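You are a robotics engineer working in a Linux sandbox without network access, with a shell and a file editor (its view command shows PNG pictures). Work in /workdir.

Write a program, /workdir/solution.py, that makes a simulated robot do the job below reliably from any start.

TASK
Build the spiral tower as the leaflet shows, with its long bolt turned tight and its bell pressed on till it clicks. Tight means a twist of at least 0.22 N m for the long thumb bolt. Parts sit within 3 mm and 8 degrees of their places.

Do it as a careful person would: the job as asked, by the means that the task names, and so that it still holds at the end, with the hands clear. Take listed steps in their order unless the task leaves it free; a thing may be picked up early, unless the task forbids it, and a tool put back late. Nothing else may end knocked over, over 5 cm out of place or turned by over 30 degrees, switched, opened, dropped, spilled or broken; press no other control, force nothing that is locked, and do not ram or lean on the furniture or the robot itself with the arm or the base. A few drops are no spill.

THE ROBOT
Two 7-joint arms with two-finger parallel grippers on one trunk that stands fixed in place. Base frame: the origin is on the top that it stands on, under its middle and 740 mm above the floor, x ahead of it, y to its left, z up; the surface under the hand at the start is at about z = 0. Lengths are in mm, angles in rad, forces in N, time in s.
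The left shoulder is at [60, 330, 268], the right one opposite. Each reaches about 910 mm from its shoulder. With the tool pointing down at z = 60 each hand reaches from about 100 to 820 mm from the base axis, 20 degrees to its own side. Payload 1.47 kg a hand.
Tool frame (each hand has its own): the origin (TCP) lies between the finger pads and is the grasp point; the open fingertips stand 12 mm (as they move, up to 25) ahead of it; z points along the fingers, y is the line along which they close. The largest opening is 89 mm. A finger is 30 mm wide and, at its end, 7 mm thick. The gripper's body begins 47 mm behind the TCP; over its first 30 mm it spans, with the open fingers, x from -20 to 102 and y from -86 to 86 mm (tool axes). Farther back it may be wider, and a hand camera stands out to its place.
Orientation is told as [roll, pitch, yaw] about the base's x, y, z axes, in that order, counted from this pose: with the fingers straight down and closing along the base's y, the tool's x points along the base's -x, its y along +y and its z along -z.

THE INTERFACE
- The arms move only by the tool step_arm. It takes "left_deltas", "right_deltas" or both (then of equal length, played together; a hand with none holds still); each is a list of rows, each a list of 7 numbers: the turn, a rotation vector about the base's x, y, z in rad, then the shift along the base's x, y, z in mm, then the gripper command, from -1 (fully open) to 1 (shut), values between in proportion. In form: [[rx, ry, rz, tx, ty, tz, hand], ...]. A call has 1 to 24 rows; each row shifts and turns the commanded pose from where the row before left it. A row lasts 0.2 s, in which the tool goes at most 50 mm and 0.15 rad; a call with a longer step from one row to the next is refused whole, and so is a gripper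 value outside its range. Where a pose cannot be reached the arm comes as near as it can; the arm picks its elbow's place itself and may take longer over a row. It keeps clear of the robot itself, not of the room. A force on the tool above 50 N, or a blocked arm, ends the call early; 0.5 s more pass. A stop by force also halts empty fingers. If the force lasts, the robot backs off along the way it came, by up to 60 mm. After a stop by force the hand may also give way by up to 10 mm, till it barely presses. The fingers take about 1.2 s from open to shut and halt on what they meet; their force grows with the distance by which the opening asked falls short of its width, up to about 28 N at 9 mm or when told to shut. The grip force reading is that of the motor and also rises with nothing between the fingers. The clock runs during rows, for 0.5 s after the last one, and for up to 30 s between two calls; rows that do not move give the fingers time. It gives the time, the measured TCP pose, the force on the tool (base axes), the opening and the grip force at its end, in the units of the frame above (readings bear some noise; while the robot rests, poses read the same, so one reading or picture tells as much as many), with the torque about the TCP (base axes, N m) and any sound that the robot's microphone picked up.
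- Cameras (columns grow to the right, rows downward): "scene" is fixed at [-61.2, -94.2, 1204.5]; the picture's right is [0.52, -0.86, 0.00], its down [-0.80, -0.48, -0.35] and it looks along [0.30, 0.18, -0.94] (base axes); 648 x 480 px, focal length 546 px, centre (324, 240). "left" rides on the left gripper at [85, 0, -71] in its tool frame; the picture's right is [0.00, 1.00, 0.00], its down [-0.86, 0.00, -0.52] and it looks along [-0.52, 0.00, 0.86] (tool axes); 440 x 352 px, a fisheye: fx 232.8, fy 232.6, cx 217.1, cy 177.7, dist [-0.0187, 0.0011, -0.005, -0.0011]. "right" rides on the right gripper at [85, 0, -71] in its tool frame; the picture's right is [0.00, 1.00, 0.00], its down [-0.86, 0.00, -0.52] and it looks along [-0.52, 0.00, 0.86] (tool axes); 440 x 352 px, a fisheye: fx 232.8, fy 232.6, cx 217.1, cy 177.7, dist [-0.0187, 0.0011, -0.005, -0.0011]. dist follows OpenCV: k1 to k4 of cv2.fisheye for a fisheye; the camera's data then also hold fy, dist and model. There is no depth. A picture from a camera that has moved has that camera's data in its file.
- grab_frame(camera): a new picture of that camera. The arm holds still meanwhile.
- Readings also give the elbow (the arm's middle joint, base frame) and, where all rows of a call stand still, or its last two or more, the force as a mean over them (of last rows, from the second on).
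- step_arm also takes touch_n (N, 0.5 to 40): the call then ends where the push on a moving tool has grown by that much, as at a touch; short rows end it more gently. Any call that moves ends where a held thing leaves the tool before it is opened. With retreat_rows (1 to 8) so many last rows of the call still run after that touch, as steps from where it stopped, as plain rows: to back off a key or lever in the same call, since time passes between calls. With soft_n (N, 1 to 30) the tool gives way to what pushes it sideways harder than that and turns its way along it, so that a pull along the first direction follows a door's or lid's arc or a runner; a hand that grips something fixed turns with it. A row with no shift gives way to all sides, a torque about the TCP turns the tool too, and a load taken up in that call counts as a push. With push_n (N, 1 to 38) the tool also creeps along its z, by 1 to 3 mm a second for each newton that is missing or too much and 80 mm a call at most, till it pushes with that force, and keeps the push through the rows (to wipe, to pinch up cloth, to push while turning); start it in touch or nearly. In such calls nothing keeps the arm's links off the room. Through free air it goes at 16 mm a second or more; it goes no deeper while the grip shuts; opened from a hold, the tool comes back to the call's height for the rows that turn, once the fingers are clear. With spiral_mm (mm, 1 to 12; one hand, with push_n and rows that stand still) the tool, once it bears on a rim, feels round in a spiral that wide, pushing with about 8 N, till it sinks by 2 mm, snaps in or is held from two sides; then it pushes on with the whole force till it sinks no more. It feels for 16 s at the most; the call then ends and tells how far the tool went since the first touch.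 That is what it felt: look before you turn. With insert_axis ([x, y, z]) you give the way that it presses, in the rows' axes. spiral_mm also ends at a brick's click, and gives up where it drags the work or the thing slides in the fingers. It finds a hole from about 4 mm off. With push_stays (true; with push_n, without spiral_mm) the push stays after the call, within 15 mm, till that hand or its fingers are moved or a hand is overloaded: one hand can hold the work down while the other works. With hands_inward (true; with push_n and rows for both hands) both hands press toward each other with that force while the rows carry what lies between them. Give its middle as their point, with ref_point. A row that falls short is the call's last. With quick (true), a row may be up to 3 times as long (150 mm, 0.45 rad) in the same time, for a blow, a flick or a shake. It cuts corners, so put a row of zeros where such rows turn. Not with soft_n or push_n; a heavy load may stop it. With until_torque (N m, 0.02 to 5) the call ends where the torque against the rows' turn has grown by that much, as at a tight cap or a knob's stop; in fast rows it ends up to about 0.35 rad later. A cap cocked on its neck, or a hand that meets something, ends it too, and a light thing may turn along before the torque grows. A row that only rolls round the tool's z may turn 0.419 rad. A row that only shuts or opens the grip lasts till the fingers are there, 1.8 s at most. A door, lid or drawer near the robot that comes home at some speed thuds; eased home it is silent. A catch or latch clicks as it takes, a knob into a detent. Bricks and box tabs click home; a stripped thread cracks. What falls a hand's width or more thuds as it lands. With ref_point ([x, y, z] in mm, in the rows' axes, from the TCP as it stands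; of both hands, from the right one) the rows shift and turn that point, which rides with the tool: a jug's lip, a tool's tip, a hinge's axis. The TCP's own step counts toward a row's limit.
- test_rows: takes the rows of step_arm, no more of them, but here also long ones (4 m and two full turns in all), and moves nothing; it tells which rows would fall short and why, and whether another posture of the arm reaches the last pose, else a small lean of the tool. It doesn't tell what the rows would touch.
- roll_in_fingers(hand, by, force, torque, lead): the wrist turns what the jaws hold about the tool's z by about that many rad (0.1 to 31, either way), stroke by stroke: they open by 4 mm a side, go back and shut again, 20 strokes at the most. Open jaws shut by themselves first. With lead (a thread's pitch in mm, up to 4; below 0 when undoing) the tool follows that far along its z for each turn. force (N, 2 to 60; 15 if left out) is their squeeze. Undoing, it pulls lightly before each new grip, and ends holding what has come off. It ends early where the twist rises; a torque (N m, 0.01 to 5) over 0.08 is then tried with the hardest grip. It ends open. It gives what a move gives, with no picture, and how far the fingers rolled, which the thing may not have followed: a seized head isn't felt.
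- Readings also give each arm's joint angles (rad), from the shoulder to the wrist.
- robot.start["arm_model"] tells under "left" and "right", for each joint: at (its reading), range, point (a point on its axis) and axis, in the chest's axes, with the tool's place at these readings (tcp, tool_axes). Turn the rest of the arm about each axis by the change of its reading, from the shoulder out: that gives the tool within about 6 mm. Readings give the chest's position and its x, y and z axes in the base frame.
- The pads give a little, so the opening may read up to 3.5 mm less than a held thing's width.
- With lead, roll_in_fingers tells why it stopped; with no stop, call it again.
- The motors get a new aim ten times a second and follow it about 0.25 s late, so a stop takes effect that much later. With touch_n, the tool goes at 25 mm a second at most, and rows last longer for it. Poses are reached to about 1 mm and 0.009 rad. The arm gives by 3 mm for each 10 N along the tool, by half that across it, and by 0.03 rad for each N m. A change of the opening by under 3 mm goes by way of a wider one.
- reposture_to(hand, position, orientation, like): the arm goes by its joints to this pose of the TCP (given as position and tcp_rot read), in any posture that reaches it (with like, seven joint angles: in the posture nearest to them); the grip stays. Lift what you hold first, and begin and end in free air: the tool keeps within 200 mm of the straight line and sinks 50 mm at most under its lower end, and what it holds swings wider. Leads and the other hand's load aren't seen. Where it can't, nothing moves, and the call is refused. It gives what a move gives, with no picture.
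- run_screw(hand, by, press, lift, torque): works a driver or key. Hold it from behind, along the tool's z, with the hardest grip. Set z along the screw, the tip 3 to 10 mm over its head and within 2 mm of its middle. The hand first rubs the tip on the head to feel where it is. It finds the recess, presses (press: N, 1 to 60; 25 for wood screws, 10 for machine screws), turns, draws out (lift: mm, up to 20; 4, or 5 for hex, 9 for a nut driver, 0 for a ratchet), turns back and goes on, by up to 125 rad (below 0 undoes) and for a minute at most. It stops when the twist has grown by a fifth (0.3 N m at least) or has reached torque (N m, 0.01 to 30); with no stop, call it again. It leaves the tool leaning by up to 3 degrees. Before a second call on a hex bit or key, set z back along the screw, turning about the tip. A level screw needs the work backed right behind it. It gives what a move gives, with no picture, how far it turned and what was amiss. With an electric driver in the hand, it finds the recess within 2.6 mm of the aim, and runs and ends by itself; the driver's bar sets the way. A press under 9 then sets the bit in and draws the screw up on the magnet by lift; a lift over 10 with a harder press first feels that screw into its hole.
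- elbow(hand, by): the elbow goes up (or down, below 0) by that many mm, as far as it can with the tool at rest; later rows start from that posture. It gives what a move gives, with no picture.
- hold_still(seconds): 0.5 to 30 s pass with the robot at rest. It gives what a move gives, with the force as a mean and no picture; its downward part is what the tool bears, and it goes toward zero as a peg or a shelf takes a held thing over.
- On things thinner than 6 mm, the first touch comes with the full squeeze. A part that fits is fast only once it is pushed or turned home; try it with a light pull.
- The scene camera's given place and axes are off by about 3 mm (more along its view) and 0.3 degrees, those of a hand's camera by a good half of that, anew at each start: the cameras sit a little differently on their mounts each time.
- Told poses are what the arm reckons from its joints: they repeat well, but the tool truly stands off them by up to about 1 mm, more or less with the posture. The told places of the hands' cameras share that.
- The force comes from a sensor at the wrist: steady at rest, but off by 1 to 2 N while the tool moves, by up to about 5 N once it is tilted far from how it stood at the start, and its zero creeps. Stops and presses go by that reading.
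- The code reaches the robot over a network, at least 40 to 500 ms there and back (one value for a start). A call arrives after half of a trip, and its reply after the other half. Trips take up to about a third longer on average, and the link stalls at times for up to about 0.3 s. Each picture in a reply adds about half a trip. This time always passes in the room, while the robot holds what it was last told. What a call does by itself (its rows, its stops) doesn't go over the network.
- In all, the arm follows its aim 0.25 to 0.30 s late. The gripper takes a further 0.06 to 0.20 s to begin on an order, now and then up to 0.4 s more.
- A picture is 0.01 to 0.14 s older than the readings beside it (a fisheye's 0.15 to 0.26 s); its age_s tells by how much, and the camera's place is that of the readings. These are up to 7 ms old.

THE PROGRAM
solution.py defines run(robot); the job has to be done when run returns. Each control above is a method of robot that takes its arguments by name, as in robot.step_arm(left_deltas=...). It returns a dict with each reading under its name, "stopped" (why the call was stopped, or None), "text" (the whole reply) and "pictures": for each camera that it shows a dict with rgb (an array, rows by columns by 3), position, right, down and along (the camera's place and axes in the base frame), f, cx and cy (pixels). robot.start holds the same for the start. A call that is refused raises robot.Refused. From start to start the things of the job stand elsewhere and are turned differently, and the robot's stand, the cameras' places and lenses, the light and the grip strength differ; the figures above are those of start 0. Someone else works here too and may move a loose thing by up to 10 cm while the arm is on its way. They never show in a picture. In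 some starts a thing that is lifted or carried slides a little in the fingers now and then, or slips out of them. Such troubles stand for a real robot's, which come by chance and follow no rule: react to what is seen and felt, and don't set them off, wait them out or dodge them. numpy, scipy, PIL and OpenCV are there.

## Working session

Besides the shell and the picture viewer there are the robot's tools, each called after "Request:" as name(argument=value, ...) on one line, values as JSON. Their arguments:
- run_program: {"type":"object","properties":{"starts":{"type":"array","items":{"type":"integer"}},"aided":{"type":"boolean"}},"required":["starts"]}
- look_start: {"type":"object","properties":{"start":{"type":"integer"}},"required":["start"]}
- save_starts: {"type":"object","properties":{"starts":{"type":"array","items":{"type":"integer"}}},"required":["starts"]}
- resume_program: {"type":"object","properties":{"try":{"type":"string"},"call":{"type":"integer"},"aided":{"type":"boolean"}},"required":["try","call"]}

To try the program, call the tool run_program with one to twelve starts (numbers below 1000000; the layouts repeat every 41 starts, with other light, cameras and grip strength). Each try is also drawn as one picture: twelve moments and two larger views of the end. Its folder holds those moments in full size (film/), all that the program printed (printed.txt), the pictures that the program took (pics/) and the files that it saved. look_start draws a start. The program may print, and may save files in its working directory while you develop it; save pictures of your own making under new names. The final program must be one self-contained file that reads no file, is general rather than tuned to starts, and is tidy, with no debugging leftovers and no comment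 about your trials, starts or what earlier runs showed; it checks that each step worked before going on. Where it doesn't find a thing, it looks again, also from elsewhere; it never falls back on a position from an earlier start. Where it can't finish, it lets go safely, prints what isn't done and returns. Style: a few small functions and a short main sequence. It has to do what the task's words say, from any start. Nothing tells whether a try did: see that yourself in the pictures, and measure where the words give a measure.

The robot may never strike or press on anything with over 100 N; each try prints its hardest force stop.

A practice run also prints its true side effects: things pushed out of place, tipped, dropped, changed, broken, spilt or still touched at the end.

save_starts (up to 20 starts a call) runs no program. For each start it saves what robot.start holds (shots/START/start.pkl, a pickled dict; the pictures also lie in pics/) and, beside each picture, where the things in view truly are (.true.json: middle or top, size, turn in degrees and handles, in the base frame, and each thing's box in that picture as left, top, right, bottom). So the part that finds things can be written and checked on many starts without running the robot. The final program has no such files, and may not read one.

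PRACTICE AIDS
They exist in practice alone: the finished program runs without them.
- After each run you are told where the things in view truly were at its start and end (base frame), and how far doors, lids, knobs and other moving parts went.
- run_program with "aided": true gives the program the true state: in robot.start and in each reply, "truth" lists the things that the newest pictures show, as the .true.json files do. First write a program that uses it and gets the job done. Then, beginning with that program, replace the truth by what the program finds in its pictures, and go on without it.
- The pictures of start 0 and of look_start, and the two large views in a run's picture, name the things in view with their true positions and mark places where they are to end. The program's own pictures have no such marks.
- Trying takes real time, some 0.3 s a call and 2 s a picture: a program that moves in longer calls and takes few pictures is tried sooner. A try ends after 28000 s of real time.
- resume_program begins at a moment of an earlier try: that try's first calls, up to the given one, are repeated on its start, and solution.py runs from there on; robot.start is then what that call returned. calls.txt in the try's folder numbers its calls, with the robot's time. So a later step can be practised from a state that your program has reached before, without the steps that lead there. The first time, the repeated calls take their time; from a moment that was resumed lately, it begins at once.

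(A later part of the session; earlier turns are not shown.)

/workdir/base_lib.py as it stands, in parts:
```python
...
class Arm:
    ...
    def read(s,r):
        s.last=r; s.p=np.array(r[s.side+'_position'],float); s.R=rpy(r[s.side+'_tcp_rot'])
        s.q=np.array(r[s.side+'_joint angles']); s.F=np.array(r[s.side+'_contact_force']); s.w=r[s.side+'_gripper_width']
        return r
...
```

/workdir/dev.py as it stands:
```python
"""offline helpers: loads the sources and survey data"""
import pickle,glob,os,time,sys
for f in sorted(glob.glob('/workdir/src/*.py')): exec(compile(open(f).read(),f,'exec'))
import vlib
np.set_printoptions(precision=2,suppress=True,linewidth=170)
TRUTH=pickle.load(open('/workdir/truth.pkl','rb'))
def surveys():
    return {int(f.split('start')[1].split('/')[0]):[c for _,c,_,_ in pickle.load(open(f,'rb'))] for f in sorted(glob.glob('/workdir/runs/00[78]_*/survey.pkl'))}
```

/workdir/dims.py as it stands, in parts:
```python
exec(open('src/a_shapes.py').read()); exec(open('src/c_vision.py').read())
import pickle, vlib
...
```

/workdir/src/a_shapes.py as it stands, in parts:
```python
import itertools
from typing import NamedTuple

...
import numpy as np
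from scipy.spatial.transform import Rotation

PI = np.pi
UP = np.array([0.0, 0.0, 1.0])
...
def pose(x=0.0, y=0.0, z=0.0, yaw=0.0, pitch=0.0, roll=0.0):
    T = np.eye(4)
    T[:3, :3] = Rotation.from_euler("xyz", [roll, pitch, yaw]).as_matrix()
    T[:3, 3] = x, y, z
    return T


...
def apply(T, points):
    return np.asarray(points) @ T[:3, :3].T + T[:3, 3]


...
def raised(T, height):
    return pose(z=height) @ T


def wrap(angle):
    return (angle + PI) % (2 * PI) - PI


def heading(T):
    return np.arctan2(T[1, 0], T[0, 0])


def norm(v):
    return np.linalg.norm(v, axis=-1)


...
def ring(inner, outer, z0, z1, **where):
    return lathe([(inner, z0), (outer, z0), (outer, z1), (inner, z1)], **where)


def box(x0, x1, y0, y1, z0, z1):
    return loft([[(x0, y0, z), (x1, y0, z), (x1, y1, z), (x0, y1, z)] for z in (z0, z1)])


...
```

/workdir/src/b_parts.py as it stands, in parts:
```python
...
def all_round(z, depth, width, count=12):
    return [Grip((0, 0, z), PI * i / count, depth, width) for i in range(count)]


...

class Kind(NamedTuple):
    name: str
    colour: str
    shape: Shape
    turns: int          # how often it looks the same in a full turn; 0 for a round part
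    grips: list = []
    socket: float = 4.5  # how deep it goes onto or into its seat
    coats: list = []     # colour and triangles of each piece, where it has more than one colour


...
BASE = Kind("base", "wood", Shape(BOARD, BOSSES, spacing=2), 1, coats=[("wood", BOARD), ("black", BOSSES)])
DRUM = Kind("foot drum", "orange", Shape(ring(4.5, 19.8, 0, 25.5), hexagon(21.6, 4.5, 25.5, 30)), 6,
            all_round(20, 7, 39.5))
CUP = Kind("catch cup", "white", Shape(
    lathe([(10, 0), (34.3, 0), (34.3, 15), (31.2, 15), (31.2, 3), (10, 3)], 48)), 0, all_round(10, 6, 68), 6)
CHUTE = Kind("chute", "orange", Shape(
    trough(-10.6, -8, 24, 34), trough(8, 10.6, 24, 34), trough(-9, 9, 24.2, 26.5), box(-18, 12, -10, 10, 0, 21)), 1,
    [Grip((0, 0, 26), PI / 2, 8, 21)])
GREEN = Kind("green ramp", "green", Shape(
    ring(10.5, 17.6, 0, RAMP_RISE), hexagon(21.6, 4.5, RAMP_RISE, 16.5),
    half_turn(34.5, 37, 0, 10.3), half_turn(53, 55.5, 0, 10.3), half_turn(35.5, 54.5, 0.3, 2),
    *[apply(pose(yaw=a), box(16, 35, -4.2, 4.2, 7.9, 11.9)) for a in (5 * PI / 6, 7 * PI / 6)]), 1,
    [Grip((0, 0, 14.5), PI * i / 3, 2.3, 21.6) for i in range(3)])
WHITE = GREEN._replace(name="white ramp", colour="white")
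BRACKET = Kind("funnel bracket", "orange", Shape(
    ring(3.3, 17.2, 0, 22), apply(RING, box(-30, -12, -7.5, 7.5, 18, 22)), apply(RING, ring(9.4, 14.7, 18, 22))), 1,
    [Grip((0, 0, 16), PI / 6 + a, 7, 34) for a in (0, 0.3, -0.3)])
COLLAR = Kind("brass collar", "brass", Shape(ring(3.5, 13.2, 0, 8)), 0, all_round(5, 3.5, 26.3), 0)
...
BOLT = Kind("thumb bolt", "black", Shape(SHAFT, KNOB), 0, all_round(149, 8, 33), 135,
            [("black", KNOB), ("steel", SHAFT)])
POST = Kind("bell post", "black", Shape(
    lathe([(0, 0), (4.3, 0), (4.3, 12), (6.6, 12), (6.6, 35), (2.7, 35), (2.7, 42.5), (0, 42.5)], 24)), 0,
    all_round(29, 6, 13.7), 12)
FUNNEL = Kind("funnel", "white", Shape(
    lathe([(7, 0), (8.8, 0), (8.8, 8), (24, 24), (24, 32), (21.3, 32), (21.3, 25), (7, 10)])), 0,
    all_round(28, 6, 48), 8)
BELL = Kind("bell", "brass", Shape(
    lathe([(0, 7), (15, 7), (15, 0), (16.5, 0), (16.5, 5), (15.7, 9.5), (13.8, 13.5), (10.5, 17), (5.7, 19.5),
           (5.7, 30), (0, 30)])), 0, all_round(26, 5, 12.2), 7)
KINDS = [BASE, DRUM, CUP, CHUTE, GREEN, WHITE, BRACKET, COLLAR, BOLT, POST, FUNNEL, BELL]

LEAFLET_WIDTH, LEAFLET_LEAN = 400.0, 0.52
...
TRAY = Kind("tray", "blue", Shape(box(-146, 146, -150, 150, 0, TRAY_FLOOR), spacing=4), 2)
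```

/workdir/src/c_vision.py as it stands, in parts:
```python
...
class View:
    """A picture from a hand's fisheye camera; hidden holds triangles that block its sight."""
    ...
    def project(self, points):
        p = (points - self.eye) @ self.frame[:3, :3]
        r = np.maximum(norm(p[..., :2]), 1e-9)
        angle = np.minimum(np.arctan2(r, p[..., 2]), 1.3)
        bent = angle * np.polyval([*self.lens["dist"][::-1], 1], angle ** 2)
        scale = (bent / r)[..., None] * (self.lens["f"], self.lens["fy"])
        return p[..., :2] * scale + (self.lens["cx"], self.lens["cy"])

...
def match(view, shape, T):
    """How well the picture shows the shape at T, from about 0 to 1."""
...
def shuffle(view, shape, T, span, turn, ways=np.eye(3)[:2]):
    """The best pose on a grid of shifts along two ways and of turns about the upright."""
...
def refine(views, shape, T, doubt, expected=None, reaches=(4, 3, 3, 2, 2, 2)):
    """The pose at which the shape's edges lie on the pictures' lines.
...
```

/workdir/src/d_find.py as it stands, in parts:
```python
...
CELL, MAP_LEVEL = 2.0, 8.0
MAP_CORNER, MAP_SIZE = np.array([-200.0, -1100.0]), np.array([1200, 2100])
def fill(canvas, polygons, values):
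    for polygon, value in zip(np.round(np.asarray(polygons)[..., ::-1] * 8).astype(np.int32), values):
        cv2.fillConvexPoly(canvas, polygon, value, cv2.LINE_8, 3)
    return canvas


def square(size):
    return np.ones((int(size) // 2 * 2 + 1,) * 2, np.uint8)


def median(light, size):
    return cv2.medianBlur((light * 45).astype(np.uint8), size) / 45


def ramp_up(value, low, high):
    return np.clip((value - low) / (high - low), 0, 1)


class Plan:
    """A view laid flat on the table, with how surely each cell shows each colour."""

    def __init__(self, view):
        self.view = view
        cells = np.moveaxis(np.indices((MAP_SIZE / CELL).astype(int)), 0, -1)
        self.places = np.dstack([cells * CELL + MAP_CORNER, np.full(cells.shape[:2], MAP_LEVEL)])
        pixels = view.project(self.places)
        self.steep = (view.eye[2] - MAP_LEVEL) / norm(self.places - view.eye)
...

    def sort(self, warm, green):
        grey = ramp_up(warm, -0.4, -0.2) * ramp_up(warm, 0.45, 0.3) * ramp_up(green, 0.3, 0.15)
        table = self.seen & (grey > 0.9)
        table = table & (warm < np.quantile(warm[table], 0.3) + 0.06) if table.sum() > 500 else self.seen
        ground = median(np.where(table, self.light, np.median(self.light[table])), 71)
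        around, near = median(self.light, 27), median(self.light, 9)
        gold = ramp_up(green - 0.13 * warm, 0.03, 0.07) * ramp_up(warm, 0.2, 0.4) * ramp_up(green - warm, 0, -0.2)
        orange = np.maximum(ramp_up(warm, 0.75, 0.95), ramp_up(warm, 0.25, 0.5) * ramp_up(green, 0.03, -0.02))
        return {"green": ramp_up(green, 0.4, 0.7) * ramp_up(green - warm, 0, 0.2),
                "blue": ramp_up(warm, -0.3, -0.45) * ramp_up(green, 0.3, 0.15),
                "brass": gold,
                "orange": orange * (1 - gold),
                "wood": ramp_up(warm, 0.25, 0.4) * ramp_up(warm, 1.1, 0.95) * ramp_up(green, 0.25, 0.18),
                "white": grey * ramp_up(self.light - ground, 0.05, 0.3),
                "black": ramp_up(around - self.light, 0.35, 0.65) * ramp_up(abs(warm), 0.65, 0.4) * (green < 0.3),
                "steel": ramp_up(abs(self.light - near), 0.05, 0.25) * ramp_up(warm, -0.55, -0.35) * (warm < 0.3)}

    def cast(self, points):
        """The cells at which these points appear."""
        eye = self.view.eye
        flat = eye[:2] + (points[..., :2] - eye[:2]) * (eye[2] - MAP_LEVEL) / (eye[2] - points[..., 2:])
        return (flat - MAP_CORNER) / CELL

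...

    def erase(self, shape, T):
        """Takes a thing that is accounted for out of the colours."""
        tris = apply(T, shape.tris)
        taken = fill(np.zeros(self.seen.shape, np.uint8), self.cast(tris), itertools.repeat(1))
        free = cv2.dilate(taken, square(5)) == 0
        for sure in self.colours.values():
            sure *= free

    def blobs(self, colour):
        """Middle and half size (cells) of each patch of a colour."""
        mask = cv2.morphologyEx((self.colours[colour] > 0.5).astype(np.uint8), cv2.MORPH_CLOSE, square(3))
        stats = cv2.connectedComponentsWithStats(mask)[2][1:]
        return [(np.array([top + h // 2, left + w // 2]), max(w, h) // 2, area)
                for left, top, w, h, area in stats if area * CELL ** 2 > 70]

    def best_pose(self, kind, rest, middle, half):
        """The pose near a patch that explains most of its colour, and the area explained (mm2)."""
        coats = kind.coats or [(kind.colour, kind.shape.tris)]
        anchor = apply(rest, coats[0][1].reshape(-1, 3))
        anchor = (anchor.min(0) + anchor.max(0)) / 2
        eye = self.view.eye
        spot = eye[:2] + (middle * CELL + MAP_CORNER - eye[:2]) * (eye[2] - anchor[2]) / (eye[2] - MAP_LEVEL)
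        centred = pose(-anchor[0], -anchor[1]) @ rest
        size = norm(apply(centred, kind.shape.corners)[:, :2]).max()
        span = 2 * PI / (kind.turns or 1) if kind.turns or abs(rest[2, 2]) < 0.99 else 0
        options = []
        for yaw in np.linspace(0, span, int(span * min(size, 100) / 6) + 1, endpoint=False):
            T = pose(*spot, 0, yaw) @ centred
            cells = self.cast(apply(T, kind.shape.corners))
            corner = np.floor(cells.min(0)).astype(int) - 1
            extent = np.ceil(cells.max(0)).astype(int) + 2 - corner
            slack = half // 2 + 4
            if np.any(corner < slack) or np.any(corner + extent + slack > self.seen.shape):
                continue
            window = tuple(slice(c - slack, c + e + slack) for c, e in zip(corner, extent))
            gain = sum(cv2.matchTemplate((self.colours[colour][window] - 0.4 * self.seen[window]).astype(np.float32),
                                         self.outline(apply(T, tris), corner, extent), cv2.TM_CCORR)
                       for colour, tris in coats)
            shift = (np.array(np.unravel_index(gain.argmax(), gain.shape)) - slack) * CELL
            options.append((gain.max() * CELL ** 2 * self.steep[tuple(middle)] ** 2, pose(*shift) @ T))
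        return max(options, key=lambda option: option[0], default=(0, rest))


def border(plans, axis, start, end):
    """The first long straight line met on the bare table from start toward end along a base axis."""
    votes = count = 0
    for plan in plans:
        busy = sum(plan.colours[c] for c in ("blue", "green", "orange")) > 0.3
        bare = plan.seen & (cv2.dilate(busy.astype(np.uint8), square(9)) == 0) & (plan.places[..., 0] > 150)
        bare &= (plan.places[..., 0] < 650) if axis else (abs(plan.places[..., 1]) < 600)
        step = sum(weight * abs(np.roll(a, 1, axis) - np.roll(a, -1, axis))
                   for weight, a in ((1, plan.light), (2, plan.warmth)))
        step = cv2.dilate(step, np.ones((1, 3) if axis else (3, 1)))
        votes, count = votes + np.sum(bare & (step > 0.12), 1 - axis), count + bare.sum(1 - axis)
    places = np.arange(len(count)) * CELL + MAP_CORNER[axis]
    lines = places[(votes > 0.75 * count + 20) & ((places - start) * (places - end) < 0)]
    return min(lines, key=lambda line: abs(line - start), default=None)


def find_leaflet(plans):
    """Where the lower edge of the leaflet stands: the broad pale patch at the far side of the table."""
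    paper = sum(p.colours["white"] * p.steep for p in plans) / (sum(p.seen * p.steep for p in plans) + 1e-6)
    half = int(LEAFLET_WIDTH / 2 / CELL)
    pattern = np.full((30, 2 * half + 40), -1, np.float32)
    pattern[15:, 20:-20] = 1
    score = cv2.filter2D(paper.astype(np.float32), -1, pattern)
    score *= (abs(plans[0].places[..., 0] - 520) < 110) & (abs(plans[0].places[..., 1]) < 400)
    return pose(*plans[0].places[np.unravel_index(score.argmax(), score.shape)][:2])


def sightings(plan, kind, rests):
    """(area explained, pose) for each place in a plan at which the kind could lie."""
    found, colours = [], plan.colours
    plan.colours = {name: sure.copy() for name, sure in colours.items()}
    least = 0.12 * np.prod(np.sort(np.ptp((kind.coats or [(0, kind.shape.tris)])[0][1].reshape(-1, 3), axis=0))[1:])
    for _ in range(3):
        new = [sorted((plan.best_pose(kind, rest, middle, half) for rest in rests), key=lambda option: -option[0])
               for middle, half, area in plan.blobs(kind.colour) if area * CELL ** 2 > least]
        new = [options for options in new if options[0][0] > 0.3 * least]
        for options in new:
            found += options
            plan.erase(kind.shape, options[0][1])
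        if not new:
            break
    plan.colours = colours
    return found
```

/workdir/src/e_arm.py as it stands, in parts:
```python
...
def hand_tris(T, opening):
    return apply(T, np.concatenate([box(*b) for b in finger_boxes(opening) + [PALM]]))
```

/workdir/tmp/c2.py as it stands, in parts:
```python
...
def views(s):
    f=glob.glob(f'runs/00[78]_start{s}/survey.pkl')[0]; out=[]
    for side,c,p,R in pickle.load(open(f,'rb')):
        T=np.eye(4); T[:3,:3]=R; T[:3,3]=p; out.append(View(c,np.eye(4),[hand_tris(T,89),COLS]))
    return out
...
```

View /workdir/tmp/a.png

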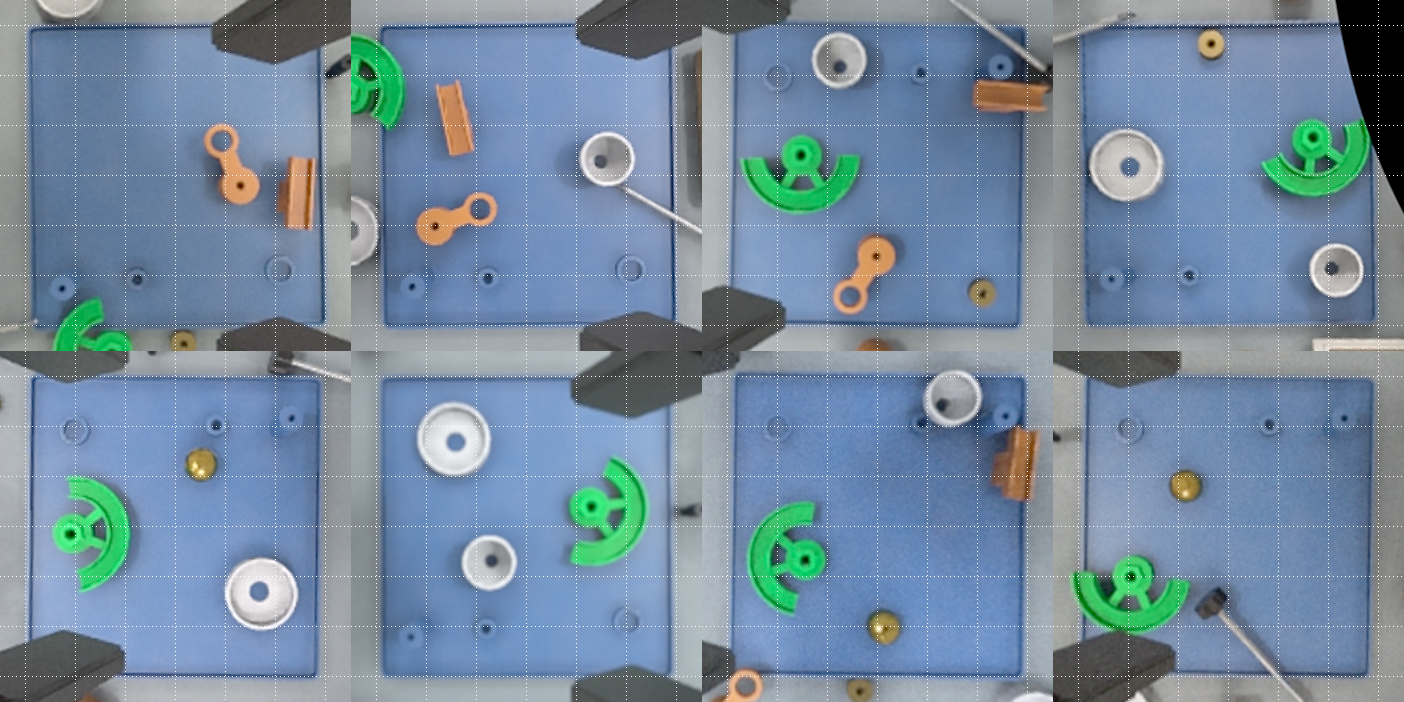

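```bash
cd /workdir; python - <<'E'
s=open('src/d_find.py').read()
a=s.index("def border("); b=s.index("def find_leaflet")
s=s[:a]+'''def border(plans, axis, start, end):
    """The clearest long straight line on the bare table between two places on a base axis, or None."""
    steps = []
    for plan in plans:
        busy = ~plan.seen | (sum(plan.colours[c] for c in ("blue", "green", "orange")) > 0.3)
        bare = (cv2.dilate(busy.astype(np.uint8), square(11)) == 0) & (plan.places[..., 0] > 150)
        bare &= (plan.places[..., 0] < 650) if axis else (abs(plan.places[..., 1]) < 800)
        shade = np.stack([plan.light, 3 * plan.warmth])
        step = np.roll(shade, 2, axis + 1) - np.roll(shade, -2, axis + 1)
        middle = np.ma.median(np.ma.array(step, mask=np.stack([~bare] * 2)), 2 - axis)
        steps.append(abs(middle.filled(0)).sum(0) * (bare.sum(1 - axis) > 60))
    places = np.arange(len(steps[0])) * CELL + MAP_CORNER[axis]
    score = np.max(steps, 0) * ((places - start) * (places - end) < 0)
    if DEBUG: print('     ',[(int(places[i]),round(float(score[i]),2)) for i in range(4,len(score)-4) if score[i]>0.08 and score[i]==score[i-4:i+5].max()])
    lines = places[score > max(0.15, 0.5 * score.max())]
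    return min(lines, key=lambda line: abs(line - start), default=None)


'''+s[b:]
open('src/d_find.py','w').write(s)
E
cat > tmp/c4.py <<'E'
from tmp.c2 import *
import dev; dev.DEBUG=True
for s in (0,3,8,28,1,5,9,12,14,17,21,25):
    vs=views(s); ps=[Plan(v) for v in vs]; L=find_leaflet(ps)
    for v in vs: v.hidden.append(apply(L@pose(pitch=LEAFLET_LEAN),box(-5,5,-208,208,-5,315)))
    ps=[Plan(v) for v in vs]
    S=pickle.load(open(f'shots/{s}/start.pkl','rb')); p0=Plan(View(S['pictures']['right'],np.eye(4),[hand_tris(pose(*S['right_position'])@DOWN,89),COLS]))
    print(s,L[:2,3],border([p0],1,-440,-1000),border(ps,1,-440,-1000),border(ps,0,620,900))
E
python tmp/c4.py
```

```text
      [(-592, 0.52), (-582, 0.58)]
      [(-592, 0.6), (-582, 0.64)]
      [(730, 0.43)]
0 [532.  66.] -580.0 -578.0 720.0
      [(-842, 0.52), (-832, 0.55)]
      [(-830, 0.25)]
      [(724, 0.77)]
3 [ 532. -180.] -828.0 -822.0 718.0
      [(-632, 0.65), (-468, 0.09)]
      [(-642, 0.68), (-632, 0.77), (-468, 0.17)]
      [(728, 0.34)]
8 [526.  30.] -628.0 -630.0 714.0
      [(-478, 0.2)]
      [(-480, 0.38)]
      [(680, 0.49)]
28 [482. 118.] -476.0 -478.0 672.0
      [(-830, 0.2), (-442, 0.14)]
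      [(-828, 0.21)]
      [(726, 0.75)]
1 [ 540. -208.] -828.0 -824.0 720.0
      [(-832, 0.51), (-670, 0.14)]
      [(-828, 0.24), (-668, 0.09)]
      [(642, 0.1), (722, 0.93)]
5 [ 534. -196.] -828.0 -824.0 716.0
      [(-684, 0.38)]
      [(-680, 0.57), (-518, 0.11)]
      [(730, 0.35)]
9 [542. -26.] -674.0 -676.0 718.0
      [(-842, 0.53), (-832, 0.52), (-668, 0.1)]
      [(-824, 0.27)]
      [(728, 0.79)]
12 [ 540. -206.] -828.0 -820.0 722.0
      [(-480, 0.34)]
      [(-522, 0.27), (-500, 0.92), (-488, 0.99)]
      [(678, 0.3)]
14 [480. 180.] -474.0 -484.0 670.0
      [(-682, 0.62), (-520, 0.1)]
      [(-680, 0.5), (-518, 0.08)]
      [(730, 0.3)]
17 [530. -36.] -678.0 -678.0 722.0
      [(-684, 0.64)]
      [(-682, 0.62)]
      [(722, 0.27), (734, 0.3)]
21 [528. -36.] -680.0 -680.0 718.0
      [(-574, 0.29)]
      [(-592, 0.98), (-582, 0.96)]
      [(720, 0.36)]
25 [534.  90.] -570.0 -580.0 714.0
```

```bash
cd /workdir; python - <<'E'
s=open('src/d_find.py').read()
s=s.replace(s[s.index("    if DEBUG"):s.index("    lines = places[score")],"")
s+='''

def resting_poses(kind):
    """The ways in which a part can lie on a level surface, the usual one first."""
    volumes = np.linalg.det(kind.shape.tris)
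    middle = volumes @ kind.shape.tris.sum(1) / 4 / volumes.sum()
    faces = ConvexHull(kind.shape.corners).equations
    heights = -faces[:, :3] @ middle - faces[:, 3]
    downs = [] if kind is BOLT else [-UP]
    for down, height in sorted(zip(faces[:, :3], heights), key=lambda face: face[1]):
        stable = np.all(faces[:, :3] @ (middle + height * down) + faces[:, 3] < 0.01)
        if kind.turns != 1:
            down = np.array([-norm(down[:2]), 0, down[2]])
        if stable and all(down @ other < 0.85 for other in downs):
            downs.append(down)
    poses = []
    for down in downs:
        T = pose(pitch=-np.arccos(np.clip(-down[2], -1, 1))) @ pose(yaw=PI - np.arctan2(down[1], down[0] - 1e-9))
        poses.append(raised(T, -apply(T, kind.shape.corners)[:, 2].min()))
    return poses


class Part:
    def __init__(self, kind, T):
        self.kind, self.T, self.seated = kind, T, False

    @property
    def tris(self):
        return apply(self.T, self.kind.shape.tris)

    @property
    def middle(self):
        return apply(self.T, self.kind.shape.corners.min(0) / 2 + self.kind.shape.corners.max(0) / 2)

    def overlaps(self, other):
        a, b = (cv2.convexHull(p.tris.reshape(-1, 3)[:, :2].astype(np.float32)) for p in (self, other))
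        return cv2.intersectConvexConvex(a, b)[0] > 0.6 * min(cv2.contourArea(a), cv2.contourArea(b))


def polish(view, kind, T):
    """A rough pose made to fit the picture's lines, and how well it then matches."""
    T = shuffle(view, kind.shape, T, 5, 0.02 if kind in (BASE, BOLT, TRAY) else 0.12 * bool(kind.turns or T[2, 2] < 0.9))
    T = refine([view], kind.shape, T, [3, 3, 0.1, 1e-3, 1e-3, 0.1])
    return T, match(view, kind.shape, T)


def spot(plans, kinds, known, allowed, fallen=False):
    """Parts of the wanted kinds (one entry each) that the plans show apart from the known ones."""
    found, wanted = [], list(kinds)
    for colour in ("wood", "green", "white", "orange", "brass", "black"):
        options = []
        for plan, kind in itertools.product(plans, {k.name: k for k in wanted if k.colour == colour}.values()):
            for part in known + found:
                plan.erase(part.kind.shape, part.T)
            rests = resting_poses(kind)
            options += [(area, Part(kind, T), plan.view)
                        for area, T in sightings(plan, kind, rests if fallen else rests[:1])]
        for area, part, view in sorted(options, key=lambda option: -option[0]):
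            if part.kind in wanted and allowed(part.middle) and not any(part.overlaps(p) for p in found if p.kind is not BOLT):
                part.T, part.score = polish(view, part.kind, part.T)
                if part.score > 0.3:
                    wanted.remove(part.kind)
                    found.append(part)
    return found
'''
open('src/d_find.py','w').write(s)
s=open('src/a_shapes.py').read()
s=s.replace("from scipy.spatial.transform","from scipy.spatial import ConvexHull\nfrom scipy.spatial.transform").replace("from typing import NamedTuple","from dataclasses import dataclass, replace\nfrom typing import NamedTuple")
open('src/a_shapes.py','w').write(s)
s=open('src/b_parts.py').read()
s=s.replace("class Kind(NamedTuple):","@dataclass(eq=False)\nclass Kind:").replace("grips: list = []","grips: list = ()").replace("coats: list = []  ","coats: list = ()  ").replace("GREEN._replace(","replace(GREEN, ")
s=s.replace('''    all_round(28, 6, 48), 8)''','''    all_round(28, 6, 48), 8, [("white", ring(17, 24, 26, 32))])''')
s=s.replace("KINDS = [BASE, DRUM, CUP, CHUTE, GREEN, WHITE, BRACKET, COLLAR, BOLT, POST, FUNNEL, BELL]","KINDS = [BASE, DRUM, CUP, CHUTE, *[GREEN] * 4, *[WHITE] * 3, BRACKET, COLLAR, BOLT, POST, FUNNEL, BELL]")
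open('src/b_parts.py','w').write(s)
E
cat >> dev.py <<'E'
NAMES={'base':'spiral tower base','chute':'run-out chute','green ramp':'spiral ramp','white ramp':'spiral ramp','thumb bolt':'long thumb bolt','funnel':'ball funnel','bell':'brass bell'}
def compare(parts,truth):
    out=[]
    for p in parts:
        ts=[t for t in truth if t['name']==NAMES.get(p.kind.name,p.kind.name)]
        if not ts: out.append(f'{p.kind.name[-6:]}({p.middle[0]:.0f},{p.middle[1]:.0f}) s{p.score:.2f}'); continue
        t=min(ts,key=lambda t:norm(p.middle[:2]-t['centre'][:2])); e=norm(p.middle[:2]-t['centre'][:2])
        a=np.degrees(abs(wrap(heading(p.T)-np.radians(t['yaw'])))) if p.kind.turns==1 else 0
        if e>7 or a>7 or p.score<.45: out.append(f'{p.kind.name} e{e:.0f} a{a:.0f} s{p.score:.2f} t{t["tilt"]}')
    return out
E
cat > tmp/c4.py <<'E'
from tmp.c2 import *
if len(sys.argv)<2:
  for k in dict.fromkeys(KINDS): print(k.name,[np.round(T[2,:3],2).tolist() for T in resting_poses(k)])
for s in map(int,sys.argv[1:]):
    t=time.time(); vs=views(s); ps=[Plan(v) for v in vs]; L=find_leaflet(ps)
    for v in vs: v.hidden.append(apply(L@pose(pitch=LEAFLET_LEAN),box(-5,5,-208,208,-5,315)))
    ps=[Plan(v) for v in vs]; r,l,f=border(ps,1,-440,-1000),border(ps,1,380,1000),border(ps,0,620,900)
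    parts=spot(ps,KINDS,[],lambda p:r<p[1]<l and p[0]<f)
    miss=list(KINDS); [miss.remove(p.kind) for p in parts]
    print(s,round(time.time()-t),l,'MISS',[k.name for k in miss],compare(parts,TRUTH[s]),flush=True)
E
export OMP_NUM_THREADS=1 OPENBLAS_NUM_THREADS=1; python tmp/c4.py; python tmp/c4.py 0 3 8 28 1 5 > tmp/o1 & python tmp/c4.py 9 12 14 17 21 25; wait; cat tmp/o1
```

```text
base [[0.0, 0.0, 1.0], [0.01, -0.01, -1.0], [0.0, 1.0, 0.0], [0.0, -1.0, 0.0], [-1.0, -0.0, 0.0], [1.0, 0.0, 0.0], [-0.83, 0.56, 0.0], [0.83, 0.56, 0.0], [-0.83, -0.56, 0.0], [0.83, -0.56, 0.0]]
foot drum [[0.0, 0.0, 1.0], [0.0, 0.0, -1.0], [1.0, 0.0, 0.0]]
catch cup [[0.0, 0.0, 1.0], [0.0, 0.0, -1.0], [1.0, 0.0, 0.0]]
chute [[0.0, 0.0, 1.0], [0.0, 1.0, 0.03], [0.0, -1.0, 0.03], [-0.07, -0.0, -1.0], [-0.68, -0.0, 0.73], [0.85, 0.0, 0.52]]
green ramp [[0.0, 0.0, 1.0], [0.02, 0.11, -0.99], [-0.95, -0.32, 0.0], [-0.95, 0.32, 0.0], [1.0, 0.09, 0.0]]
white ramp [[0.0, 0.0, 1.0], [0.02, 0.11, -0.99], [-0.95, -0.32, 0.0], [-0.95, 0.32, 0.0], [1.0, 0.09, 0.0]]
funnel bracket [[0.0, 0.0, 1.0], [0.0, 0.0, -1.0], [0.89, 0.45, 0.0], [-0.84, -0.55, 0.0], [-0.59, -0.63, 0.51], [-0.77, 0.63, 0.0], [-0.29, 0.96, 0.0]]
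brass collar [[0.0, 0.0, 1.0], [0.0, 0.0, -1.0], [1.0, 0.0, 0.0]]
thumb bolt [[1.0, 0.0, 0.1], [0.0, 0.0, -1.0], [0.0, 0.0, 1.0]]
bell post [[0.0, 0.0, 1.0], [1.0, 0.0, 0.0], [0.0, 0.0, -1.0]]
funnel [[0.0, 0.0, 1.0], [0.0, 0.0, -1.0], [0.85, 0.0, 0.53]]
bell [[0.0, 0.0, 1.0], [0.9, 0.0, -0.44], [0.0, 0.0, -1.0]]
9 21 570.0 MISS ['bell'] ['brass collar e67 a0 s0.62 t0', 'bell post e2 a0 s0.38 t0']
12 22 420.0 MISS ['bell'] ['brass collar e256 a0 s0.51 t0', 'bell post e1 a0 s0.36 t0']
0 20 664.0 MISS [] ['bell(215,-474) s0.49', 'bell post e2 a0 s0.40 t0']
3 21 420.0 MISS ['catch cup'] ['bell(458,-198) s0.73', 'bell post e1 a0 s0.40 t0']
8 21 616.0 MISS [] ['bell(620,-260) s0.57']
28 23 764.0 MISS ['white ramp'] ['bell(508,-145) s0.56', 'bell post e2 a0 s0.38 t0']
1 21 418.0 MISS ['bell'] ['brass collar e219 a0 s0.53 t0', 'bell post e2 a0 s0.40 t0']
5 20 416.0 MISS [] ['bell(488,-192) s0.60', 'bell post e354 a0 s0.31 t0']Traceback (most recent call last):
  File "/workdir/tmp/c4.py", line 8, in <module>
    parts=spot(ps,KINDS,[],lambda p:r<p[1]<l and p[0]<f)
  File "/workdir/src/d_find.py", line 218, in spot
    if part.kind in wanted and allowed(part.middle) and not any(part.overlaps(p) for p in found if p.kind is not BOLT):
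                               ~~~~~~~^^^^^^^^^^^^^
  File "/workdir/tmp/c4.py", line 8, in <lambda>
    parts=spot(ps,KINDS,[],lambda p:r<p[1]<l and p[0]<f)
                                    ^^^^^^^^
TypeError: '<' not supported between instances of 'float' and 'NoneType'
```

```bash
cd /workdir; cat > tmp/c5.py <<'E'
from tmp.c2 import *
ims=[]
for s,kinds,at in ((9,[BELL,COLLAR],None),(1,[BELL,COLLAR],None),(3,[CUP,FUNNEL,WHITE],(420,-690)),(28,[CUP,FUNNEL,WHITE],None),(5,[POST],None)):
    vs=views(s); ps=[Plan(v) for v in vs]; L=find_leaflet(ps)
    for v in vs: v.hidden.append(apply(L@pose(pitch=LEAFLET_LEAN),box(-5,5,-208,208,-5,315)))
    ps=[Plan(v) for v in vs]
    print(s,[(t['name'][:8],t['centre'][:2]) for t in TRUTH[s] if t['name'] in [NAMES.get(k.name,k.name) for k in kinds] and t['name']!='spiral ramp'])
    o=sorted([(a,k,T,i) for i,p in enumerate(ps) for k in kinds for a,T in sightings(p,k,resting_poses(k)[:1]) if -830<T[1,3]<760 and T[0,3]<700],key=lambda x:-x[0])
    if s==5: o=[x for x in o if x[0]<400]
    for n,(a,k,T,i) in enumerate(o[:7 if kinds[0] is BELL else 11]):
        T2,sc=polish(vs[i],k,T); print('   ',k.name,i,int(a),T2[:2,3].round(),round(float(sc),2))
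E
python tmp/c5.py
```

```text
9 [('brass co', [201.0, -345.0])]
    brass collar 2 302 [ 263. -371.] 0.62
    brass collar 1 290 [ 262. -363.] 0.55
    bell 1 268 [ 264. -366.] 0.6
    bell 2 240 [ 264. -369.] 0.56
    brass collar 2 62 [ 201. -346.] 0.58
    brass collar 3 43 [ 201. -348.] 0.55
1 [('brass co', [487.0, -320.0])]
    brass collar 1 329 [ 429. -531.] 0.53
    bell 1 310 [ 430. -537.] 0.48
    brass collar 2 253 [ 431. -542.] 0.51
    bell 2 207 [ 430. -536.] 0.57
    brass collar 2 91 [ 490. -320.] 0.71
    brass collar 3 44 [ 490. -318.] 0.62
3 [('catch cu', [418.0, -689.0]), ('ball fun', [353.0, -439.0])]
    white ramp 4 1748 [340. 157.] 0.61
    white ramp 5 1598 [340. 162.] 0.59
    white ramp 5 1567 [573. 110.] 0.6
    catch cup 5 1014 [555. 114.] 0.32
    catch cup 5 913 [313. 163.] 0.32
    catch cup 4 859 [314. 155.] 0.27
    white ramp 1 721 [ -32. -441.] 0.03
    catch cup 1 519 [ -51. -425.] 0.03
    funnel 5 471 [530. 107.] 0.22
    funnel 5 461 [308. 151.] 0.23
    white ramp 1 455 [ -94. -667.] 0.23
28 [('catch cu', [307.0, -258.0]), ('ball fun', [410.0, -60.0])]
    catch cup 2 1644 [ 306. -260.] 0.89
    catch cup 1 1518 [ 304. -259.] 0.87
    white ramp 0 1453 [333. 522.] 0.62
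    white ramp 1 1249 [  85. -592.] 0.01
    white ramp 1 1246 [ 165. -656.] 0.08
    white ramp 1 1241 [  26. -688.] 0.0
    white ramp 2 1177 [ 220. -539.] 0.01
    catch cup 3 1165 [ 305. -263.] 0.83
    white ramp 2 1085 [ 616. -561.] 0.0
    white ramp 1 1043 [ 366. -610.] 0.0
    catch cup 2 943 [ 232. -534.] 0.02
5 [('bell pos', [351.0, -350.0])]
    bell post 1 171 [ 183. -662.] 0.31
    bell post 3 130 [ 334. -166.] 0.28
    bell post 2 108 [ 336. -172.] 0.29
    bell post 2 107 [ 293. -266.] 0.6
    bell post 5 99 [ 331. -159.] 0.16
    bell post 4 79 [358. 218.] 0.28
    bell post 2 73 [ 352. -352.] 0.55
    bell post 2 70 [ 352. -352.] 0.56
    bell post 5 67 [340. 183.] 0.22
    bell post 4 64 [342. 194.] 0.24
    bell post 4 59 [451.  41.] 0.08
```

```bash
cd /workdir; cat > tmp/c6.py <<'E'
from tmp.c2 import *
ims=[]
for s,i,at,col in ((9,2,(263,-368),'brass'),(9,2,(201,-346),'brass'),(1,1,(430,-535),'brass'),(1,2,(490,-320),'brass'),(3,1,(418,-689),'white'),(28,0,(540,330),'white'),(5,2,(351,-350),'black'),(5,1,(183,-662),'black')):
    v=views(s)[i]; p=Plan(v); a,b=((np.array(at)-MAP_CORNER)/2).astype(int); h=40 if col=='white' else 20; w=np.s_[a-h:a+h,b-h:b+h]
    rgb=cv2.remap(v.rgb,v.project(p.places[w]).astype('f'),None,1)
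    z=lambda x:cv2.resize(x.astype('uint8'),(160,160),interpolation=0)
    ims.append(np.vstack([z(rgb[...,::-1]),z(np.dstack([p.colours[col][w]*255]*3))]))
    L=np.log(rgb[h,h-6:h+7:2]+8); print((L[:,0]-L[:,2]),(L[:,1]-(L[:,0]+L[:,2])/2))
cv2.imwrite('tmp/a.png',np.hstack(ims))
E
python tmp/c6.py
```

```text
[1.05 1.16 1.46 1.03 0.44 0.82 0.78] [0.31 0.32 0.44 0.28 0.13 0.26 0.27]
[0.25 0.72 0.73 1.04 0.78 0.69 0.32] [0.05 0.19 0.19 0.3  0.19 0.17 0.07]
[0.89 1.2  1.2  1.29 0.8  0.86 1.07] [0.26 0.35 0.33 0.37 0.27 0.26 0.4 ]
[0.4  0.82 0.76 0.58 0.78 0.8  0.38] [0.08 0.19 0.16 0.12 0.16 0.18 0.07]
[ 0.01  0.01 -0.05 -0.08 -0.09 -0.09 -0.04] [-0.01 -0.   -0.    0.    0.    0.01 -0.  ]
[-0.14 -0.15 -0.12 -0.09 -0.12 -0.12 -0.12] [-0.01  0.01 -0.02 -0.02 -0.03 -0.01 -0.01]
[-0.26 -0.04 -0.06 -0.11 -0.11 -0.12 -0.12] [-0.    0.01  0.01  0.02  0.03  0.03  0.03]
[-0.11 -0.11 -0.13 -0.13 -0.12 -0.1  -0.1 ] [0.03 0.02 0.01 0.02 0.03 0.03 0.02]
```

View /workdir/tmp/a.png

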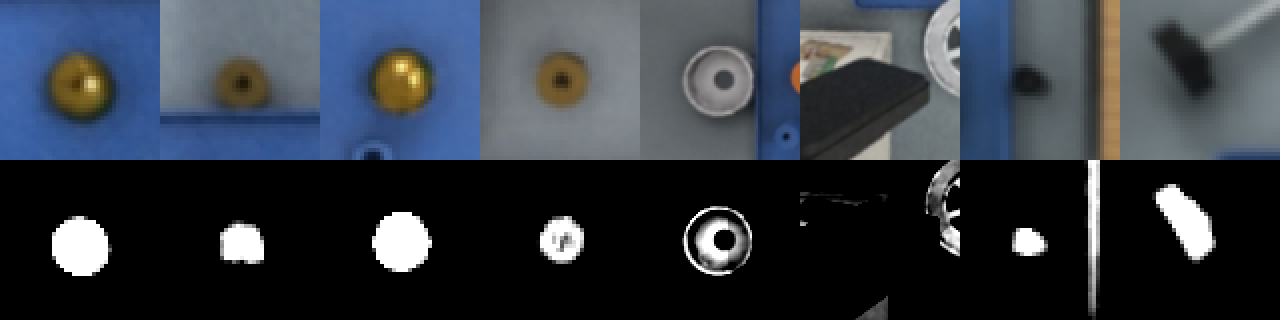

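```bash
cd /workdir; python - <<'E'
s=open('src/d_find.py').read()
a=s.index("    def sort(self"); b=s.index("    def cast(self")
s=s[:a]+'''    def sort(self, warm, green):
        grey = ramp_up(warm, -0.4, -0.2) * ramp_up(warm, 0.45, 0.3) * ramp_up(green, 0.3, 0.15)
        table = self.seen & (grey > 0.9)
        table = table if table.sum() > 500 else self.seen
        tint = warm - np.quantile(warm[table], 0.3)
        table = table & (tint < 0.06)
        ground = median(np.where(table, self.light, np.median(self.light[table])), 71)
        around, near = median(self.light, 27), median(self.light, 9)
        gold = ramp_up(green - 0.13 * warm, 0.02, 0.06) * ramp_up(warm, 0.1, 0.3) * ramp_up(green - warm, 0.1, -0.1)
        orange = np.maximum(ramp_up(warm, 0.75, 0.95), ramp_up(warm, 0.25, 0.5) * ramp_up(green, 0.03, -0.02))
        return {"green": ramp_up(green, 0.4, 0.7) * ramp_up(green - warm, 0, 0.2),
                "blue": ramp_up(warm, -0.3, -0.45) * ramp_up(green, 0.3, 0.15),
                "brass": cv2.dilate(gold, square(3)) * 0.7 + 0.3 * gold,
                "orange": orange * (1 - gold),
                "wood": ramp_up(warm, 0.25, 0.4) * ramp_up(warm, 1.1, 0.95) * ramp_up(green, 0.25, 0.18),
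                "white": grey * ramp_up(self.light - ground + 2 * np.clip(tint, -0.05, 0.12), 0.1, 0.35),
                "black": ramp_up(around - self.light, 0.4, 0.75) * ramp_up(abs(warm), 0.65, 0.4) * (green < 0.3),
                "steel": ramp_up(abs(self.light - near), 0.05, 0.25) * ramp_up(warm, -0.55, -0.35) * (warm < 0.3)}

'''+s[b:]
a=s.index("    def erase(self"); b=s.index("    def blobs(self")
s=s[:a]+'''    def without(self, parts):
        """A copy in which these parts have no colour."""
        taken = np.zeros(self.seen.shape, np.uint8)
        for part in parts:
            fill(taken, self.cast(part.tris), itertools.repeat(1))
        free, rest = cv2.dilate(taken, square(5)) == 0, copy.copy(self)
        rest.colours = {name: sure * free for name, sure in self.colours.items()}
        return rest

'''+s[b:]
a=s.index("    def best_pose(self"); b=s.index("def border(")
s=s[:a]+'''    def best_pose(self, kind, rest, middle, half):
        """The pose near a patch at which a part explains most of its colour, and how well (0 to 1)."""
        eye, anchor = self.view.eye, apply(rest, kind.coats[0][1].reshape(-1, 3))
        anchor = (anchor.min(0) + anchor.max(0)) / 2
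        spot = eye[:2] + (middle * CELL + MAP_CORNER - eye[:2]) * (eye[2] - anchor[2]) / (eye[2] - MAP_LEVEL)
        centred = pose(-anchor[0], -anchor[1]) @ rest
        size = norm(apply(centred, kind.shape.corners)[:, :2]).max()
        span = 2 * PI / (kind.turns or 1) if kind.turns or abs(rest[2, 2]) < 0.99 else 0
        best, slack = (-np.inf, 0.0, rest), half // 2 + 4
        for yaw in np.linspace(0, span, int(span * size / 6) + 1, endpoint=False):
            T = pose(*spot, 0, yaw) @ centred
            cells = self.cast(apply(T, kind.shape.corners))
            corner = np.floor(cells.min(0)).astype(int) - 4
            extent = np.ceil(cells.max(0)).astype(int) + 5 - corner
            if np.any(corner < slack) or np.any(corner + extent + slack > self.seen.shape):
                continue
            window = tuple(slice(c - slack, c + e + slack) for c, e in zip(corner, extent))
            layers = [(self.colours[colour][window], self.outline(apply(T, tris), corner, extent))
                      for colour, tris in kind.coats]
            gain = sum(cv2.matchTemplate((sure - 0.4 * self.seen[window]).astype(np.float32), outline, cv2.TM_CCORR)
                       for sure, outline in layers)
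            if gain.max() > best[0]:
                i, j = np.unravel_index(gain.argmax(), gain.shape)
                share = np.prod([overlap(sure[i:i + extent[0], j:j + extent[1]], outline) for sure, outline in layers])
                best = gain.max(), share ** (1 / len(layers)), pose((i - slack) * CELL, (j - slack) * CELL) @ T
        return best[1:]

    def sightings(self, kind, rests):
        """(overlap, part) for each place at which a part of this kind could lie."""
        least = 0.1 * np.prod(np.sort(np.ptp(kind.coats[0][1].reshape(-1, 3), axis=0))[1:]) / CELL ** 2
        found, plan = [], self
        for _ in range(2):
            for (middle, half, area), rest in itertools.product(plan.blobs(kind.colour), rests):
                share, T = plan.best_pose(kind, rest, middle, half) if area > least else (0, None)
                if share > 0.3:
                    found.append((share, Part(kind, T)))
            plan = self.without([part for _, part in found])
        return found


'''+s[b:]
a=s.index("def sightings(plan"); b=s.index("def resting_poses")
s=s[:a]+s[b:]
s=s.replace('''class Plan:''','''def overlap(sure, outline):
    """Shared area of a colour and an outline over their joint area, counted near the outline."""
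    shared = np.sum(sure * outline)
    return shared / (outline.sum() + np.sum(sure * cv2.dilate(outline, square(9))) - shared)


class Plan:''')
a=s.index("def spot(")
s=s[:a]+'''def spot(plans, kinds, known, allowed, fallen=False):
    """Parts of the wanted kinds (one entry each) that the plans show apart from the known ones."""
    found, wanted = [], list(kinds)
    for colour in dict.fromkeys(kind.colour for kind in wanted):
        options = []
        for plan in (plan.without(known + found) for plan in plans):
            for kind in dict.fromkeys(kind for kind in wanted if kind.colour == colour):
                rests = resting_poses(kind)
                for share, part in plan.sightings(kind, rests if fallen else rests[:1]):
                    if allowed(part.middle):
                        part.T, part.score = polish(plan.view, kind, part.T)
                        options.append((share * part.score, part))
        if DEBUG: print(colour, [(p.kind.name[:7], int(p.middle[0]), int(p.middle[1]), int(q*100)) for q, p in sorted(options, key=lambda o: -o[0]) if q > .15])
        for quality, part in sorted(options, key=lambda option: -option[0]):
            if quality > 0.13 and part.kind in wanted and not any(p.kind.colour == colour and part.overlaps(p) for p in found):
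                wanted.remove(part.kind)
                found.append(part); part.score=quality
    return found
'''
open('src/d_find.py','w').write(s)
s=open('src/a_shapes.py').read()
s=s.replace("import itertools","import copy\nimport itertools")
open('src/a_shapes.py','w').write(s)
s=open('src/b_parts.py').read()
s=s.replace('''where it has more than one colour
''','''if not all of one colour

    def __post_init__(self):
        self.coats = self.coats or [(self.colour, self.shape.tris)]
''')
s=s.replace('replace(GREEN, name="white ramp", colour="white")','replace(GREEN, name="white ramp", colour="white", coats=())')
s=s.replace("KINDS = [BASE, DRUM, CUP, CHUTE, *[GREEN] * 4, *[WHITE] * 3, BRACKET, COLLAR, BOLT, POST, FUNNEL, BELL]","KINDS = [BASE, *[GREEN] * 4, *[WHITE] * 3, CUP, FUNNEL, DRUM, CHUTE, BRACKET, COLLAR, BELL, BOLT, POST]")
open('src/b_parts.py','w').write(s)
E
sed -i 's/^import vlib/import vlib\nDEBUG=bool(os.environ.get("DBG"))/; s/p.score<.45/p.score<.3/' dev.py
sed -i 's/r<p\[1\]<l and/r<p[1]<(l or 999) and/' tmp/c4.py
export OMP_NUM_THREADS=1 OPENBLAS_NUM_THREADS=1; python tmp/c4.py 0 3 8 28 1 5 > tmp/o1 & python tmp/c4.py 9 12 14 17 21 25; wait; cat tmp/o1
```

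```text
9 19 570.0 MISS [] ['bell(264,-366) s0.49']
12 19 420.0 MISS [] ['bell(404,-468) s0.51']
14 17 None MISS [] ['green ramp e9 a1 s0.59 t0', 'green ramp e8 a0 s0.59 t0', 'green ramp e9 a0 s0.56 t0', 'white ramp e9 a0 s0.52 t0', 'white ramp e9 a1 s0.47 t1', 'white ramp e9 a1 s0.41 t2', 'bell(337,-120) s0.48', 'bell post e6 a0 s0.20 t0']
17 17 570.0 MISS [] ['bell(643,-337) s0.46', 'thumb bolt e4 a0 s0.25 t85']
21 16 570.0 MISS [] ['bell(579,-322) s0.41', 'bell post e4 a0 s0.26 t0']
25 16 664.0 MISS [] ['bell(565,-181) s0.43', 'bell post e2 a0 s0.29 t0']
0 20 664.0 MISS [] ['bell(215,-474) s0.40']
3 17 420.0 MISS [] ['bell(458,-198) s0.61']
8 16 616.0 MISS [] ['bell(620,-260) s0.45', 'thumb bolt e3 a0 s0.27 t89']
28 19 764.0 MISS [] ['bell(509,-148) s0.48']
1 18 418.0 MISS [] ['bell(430,-536) s0.49', 'thumb bolt e3 a0 s0.27 t85']
5 17 416.0 MISS [] ['bell(488,-192) s0.51']
```

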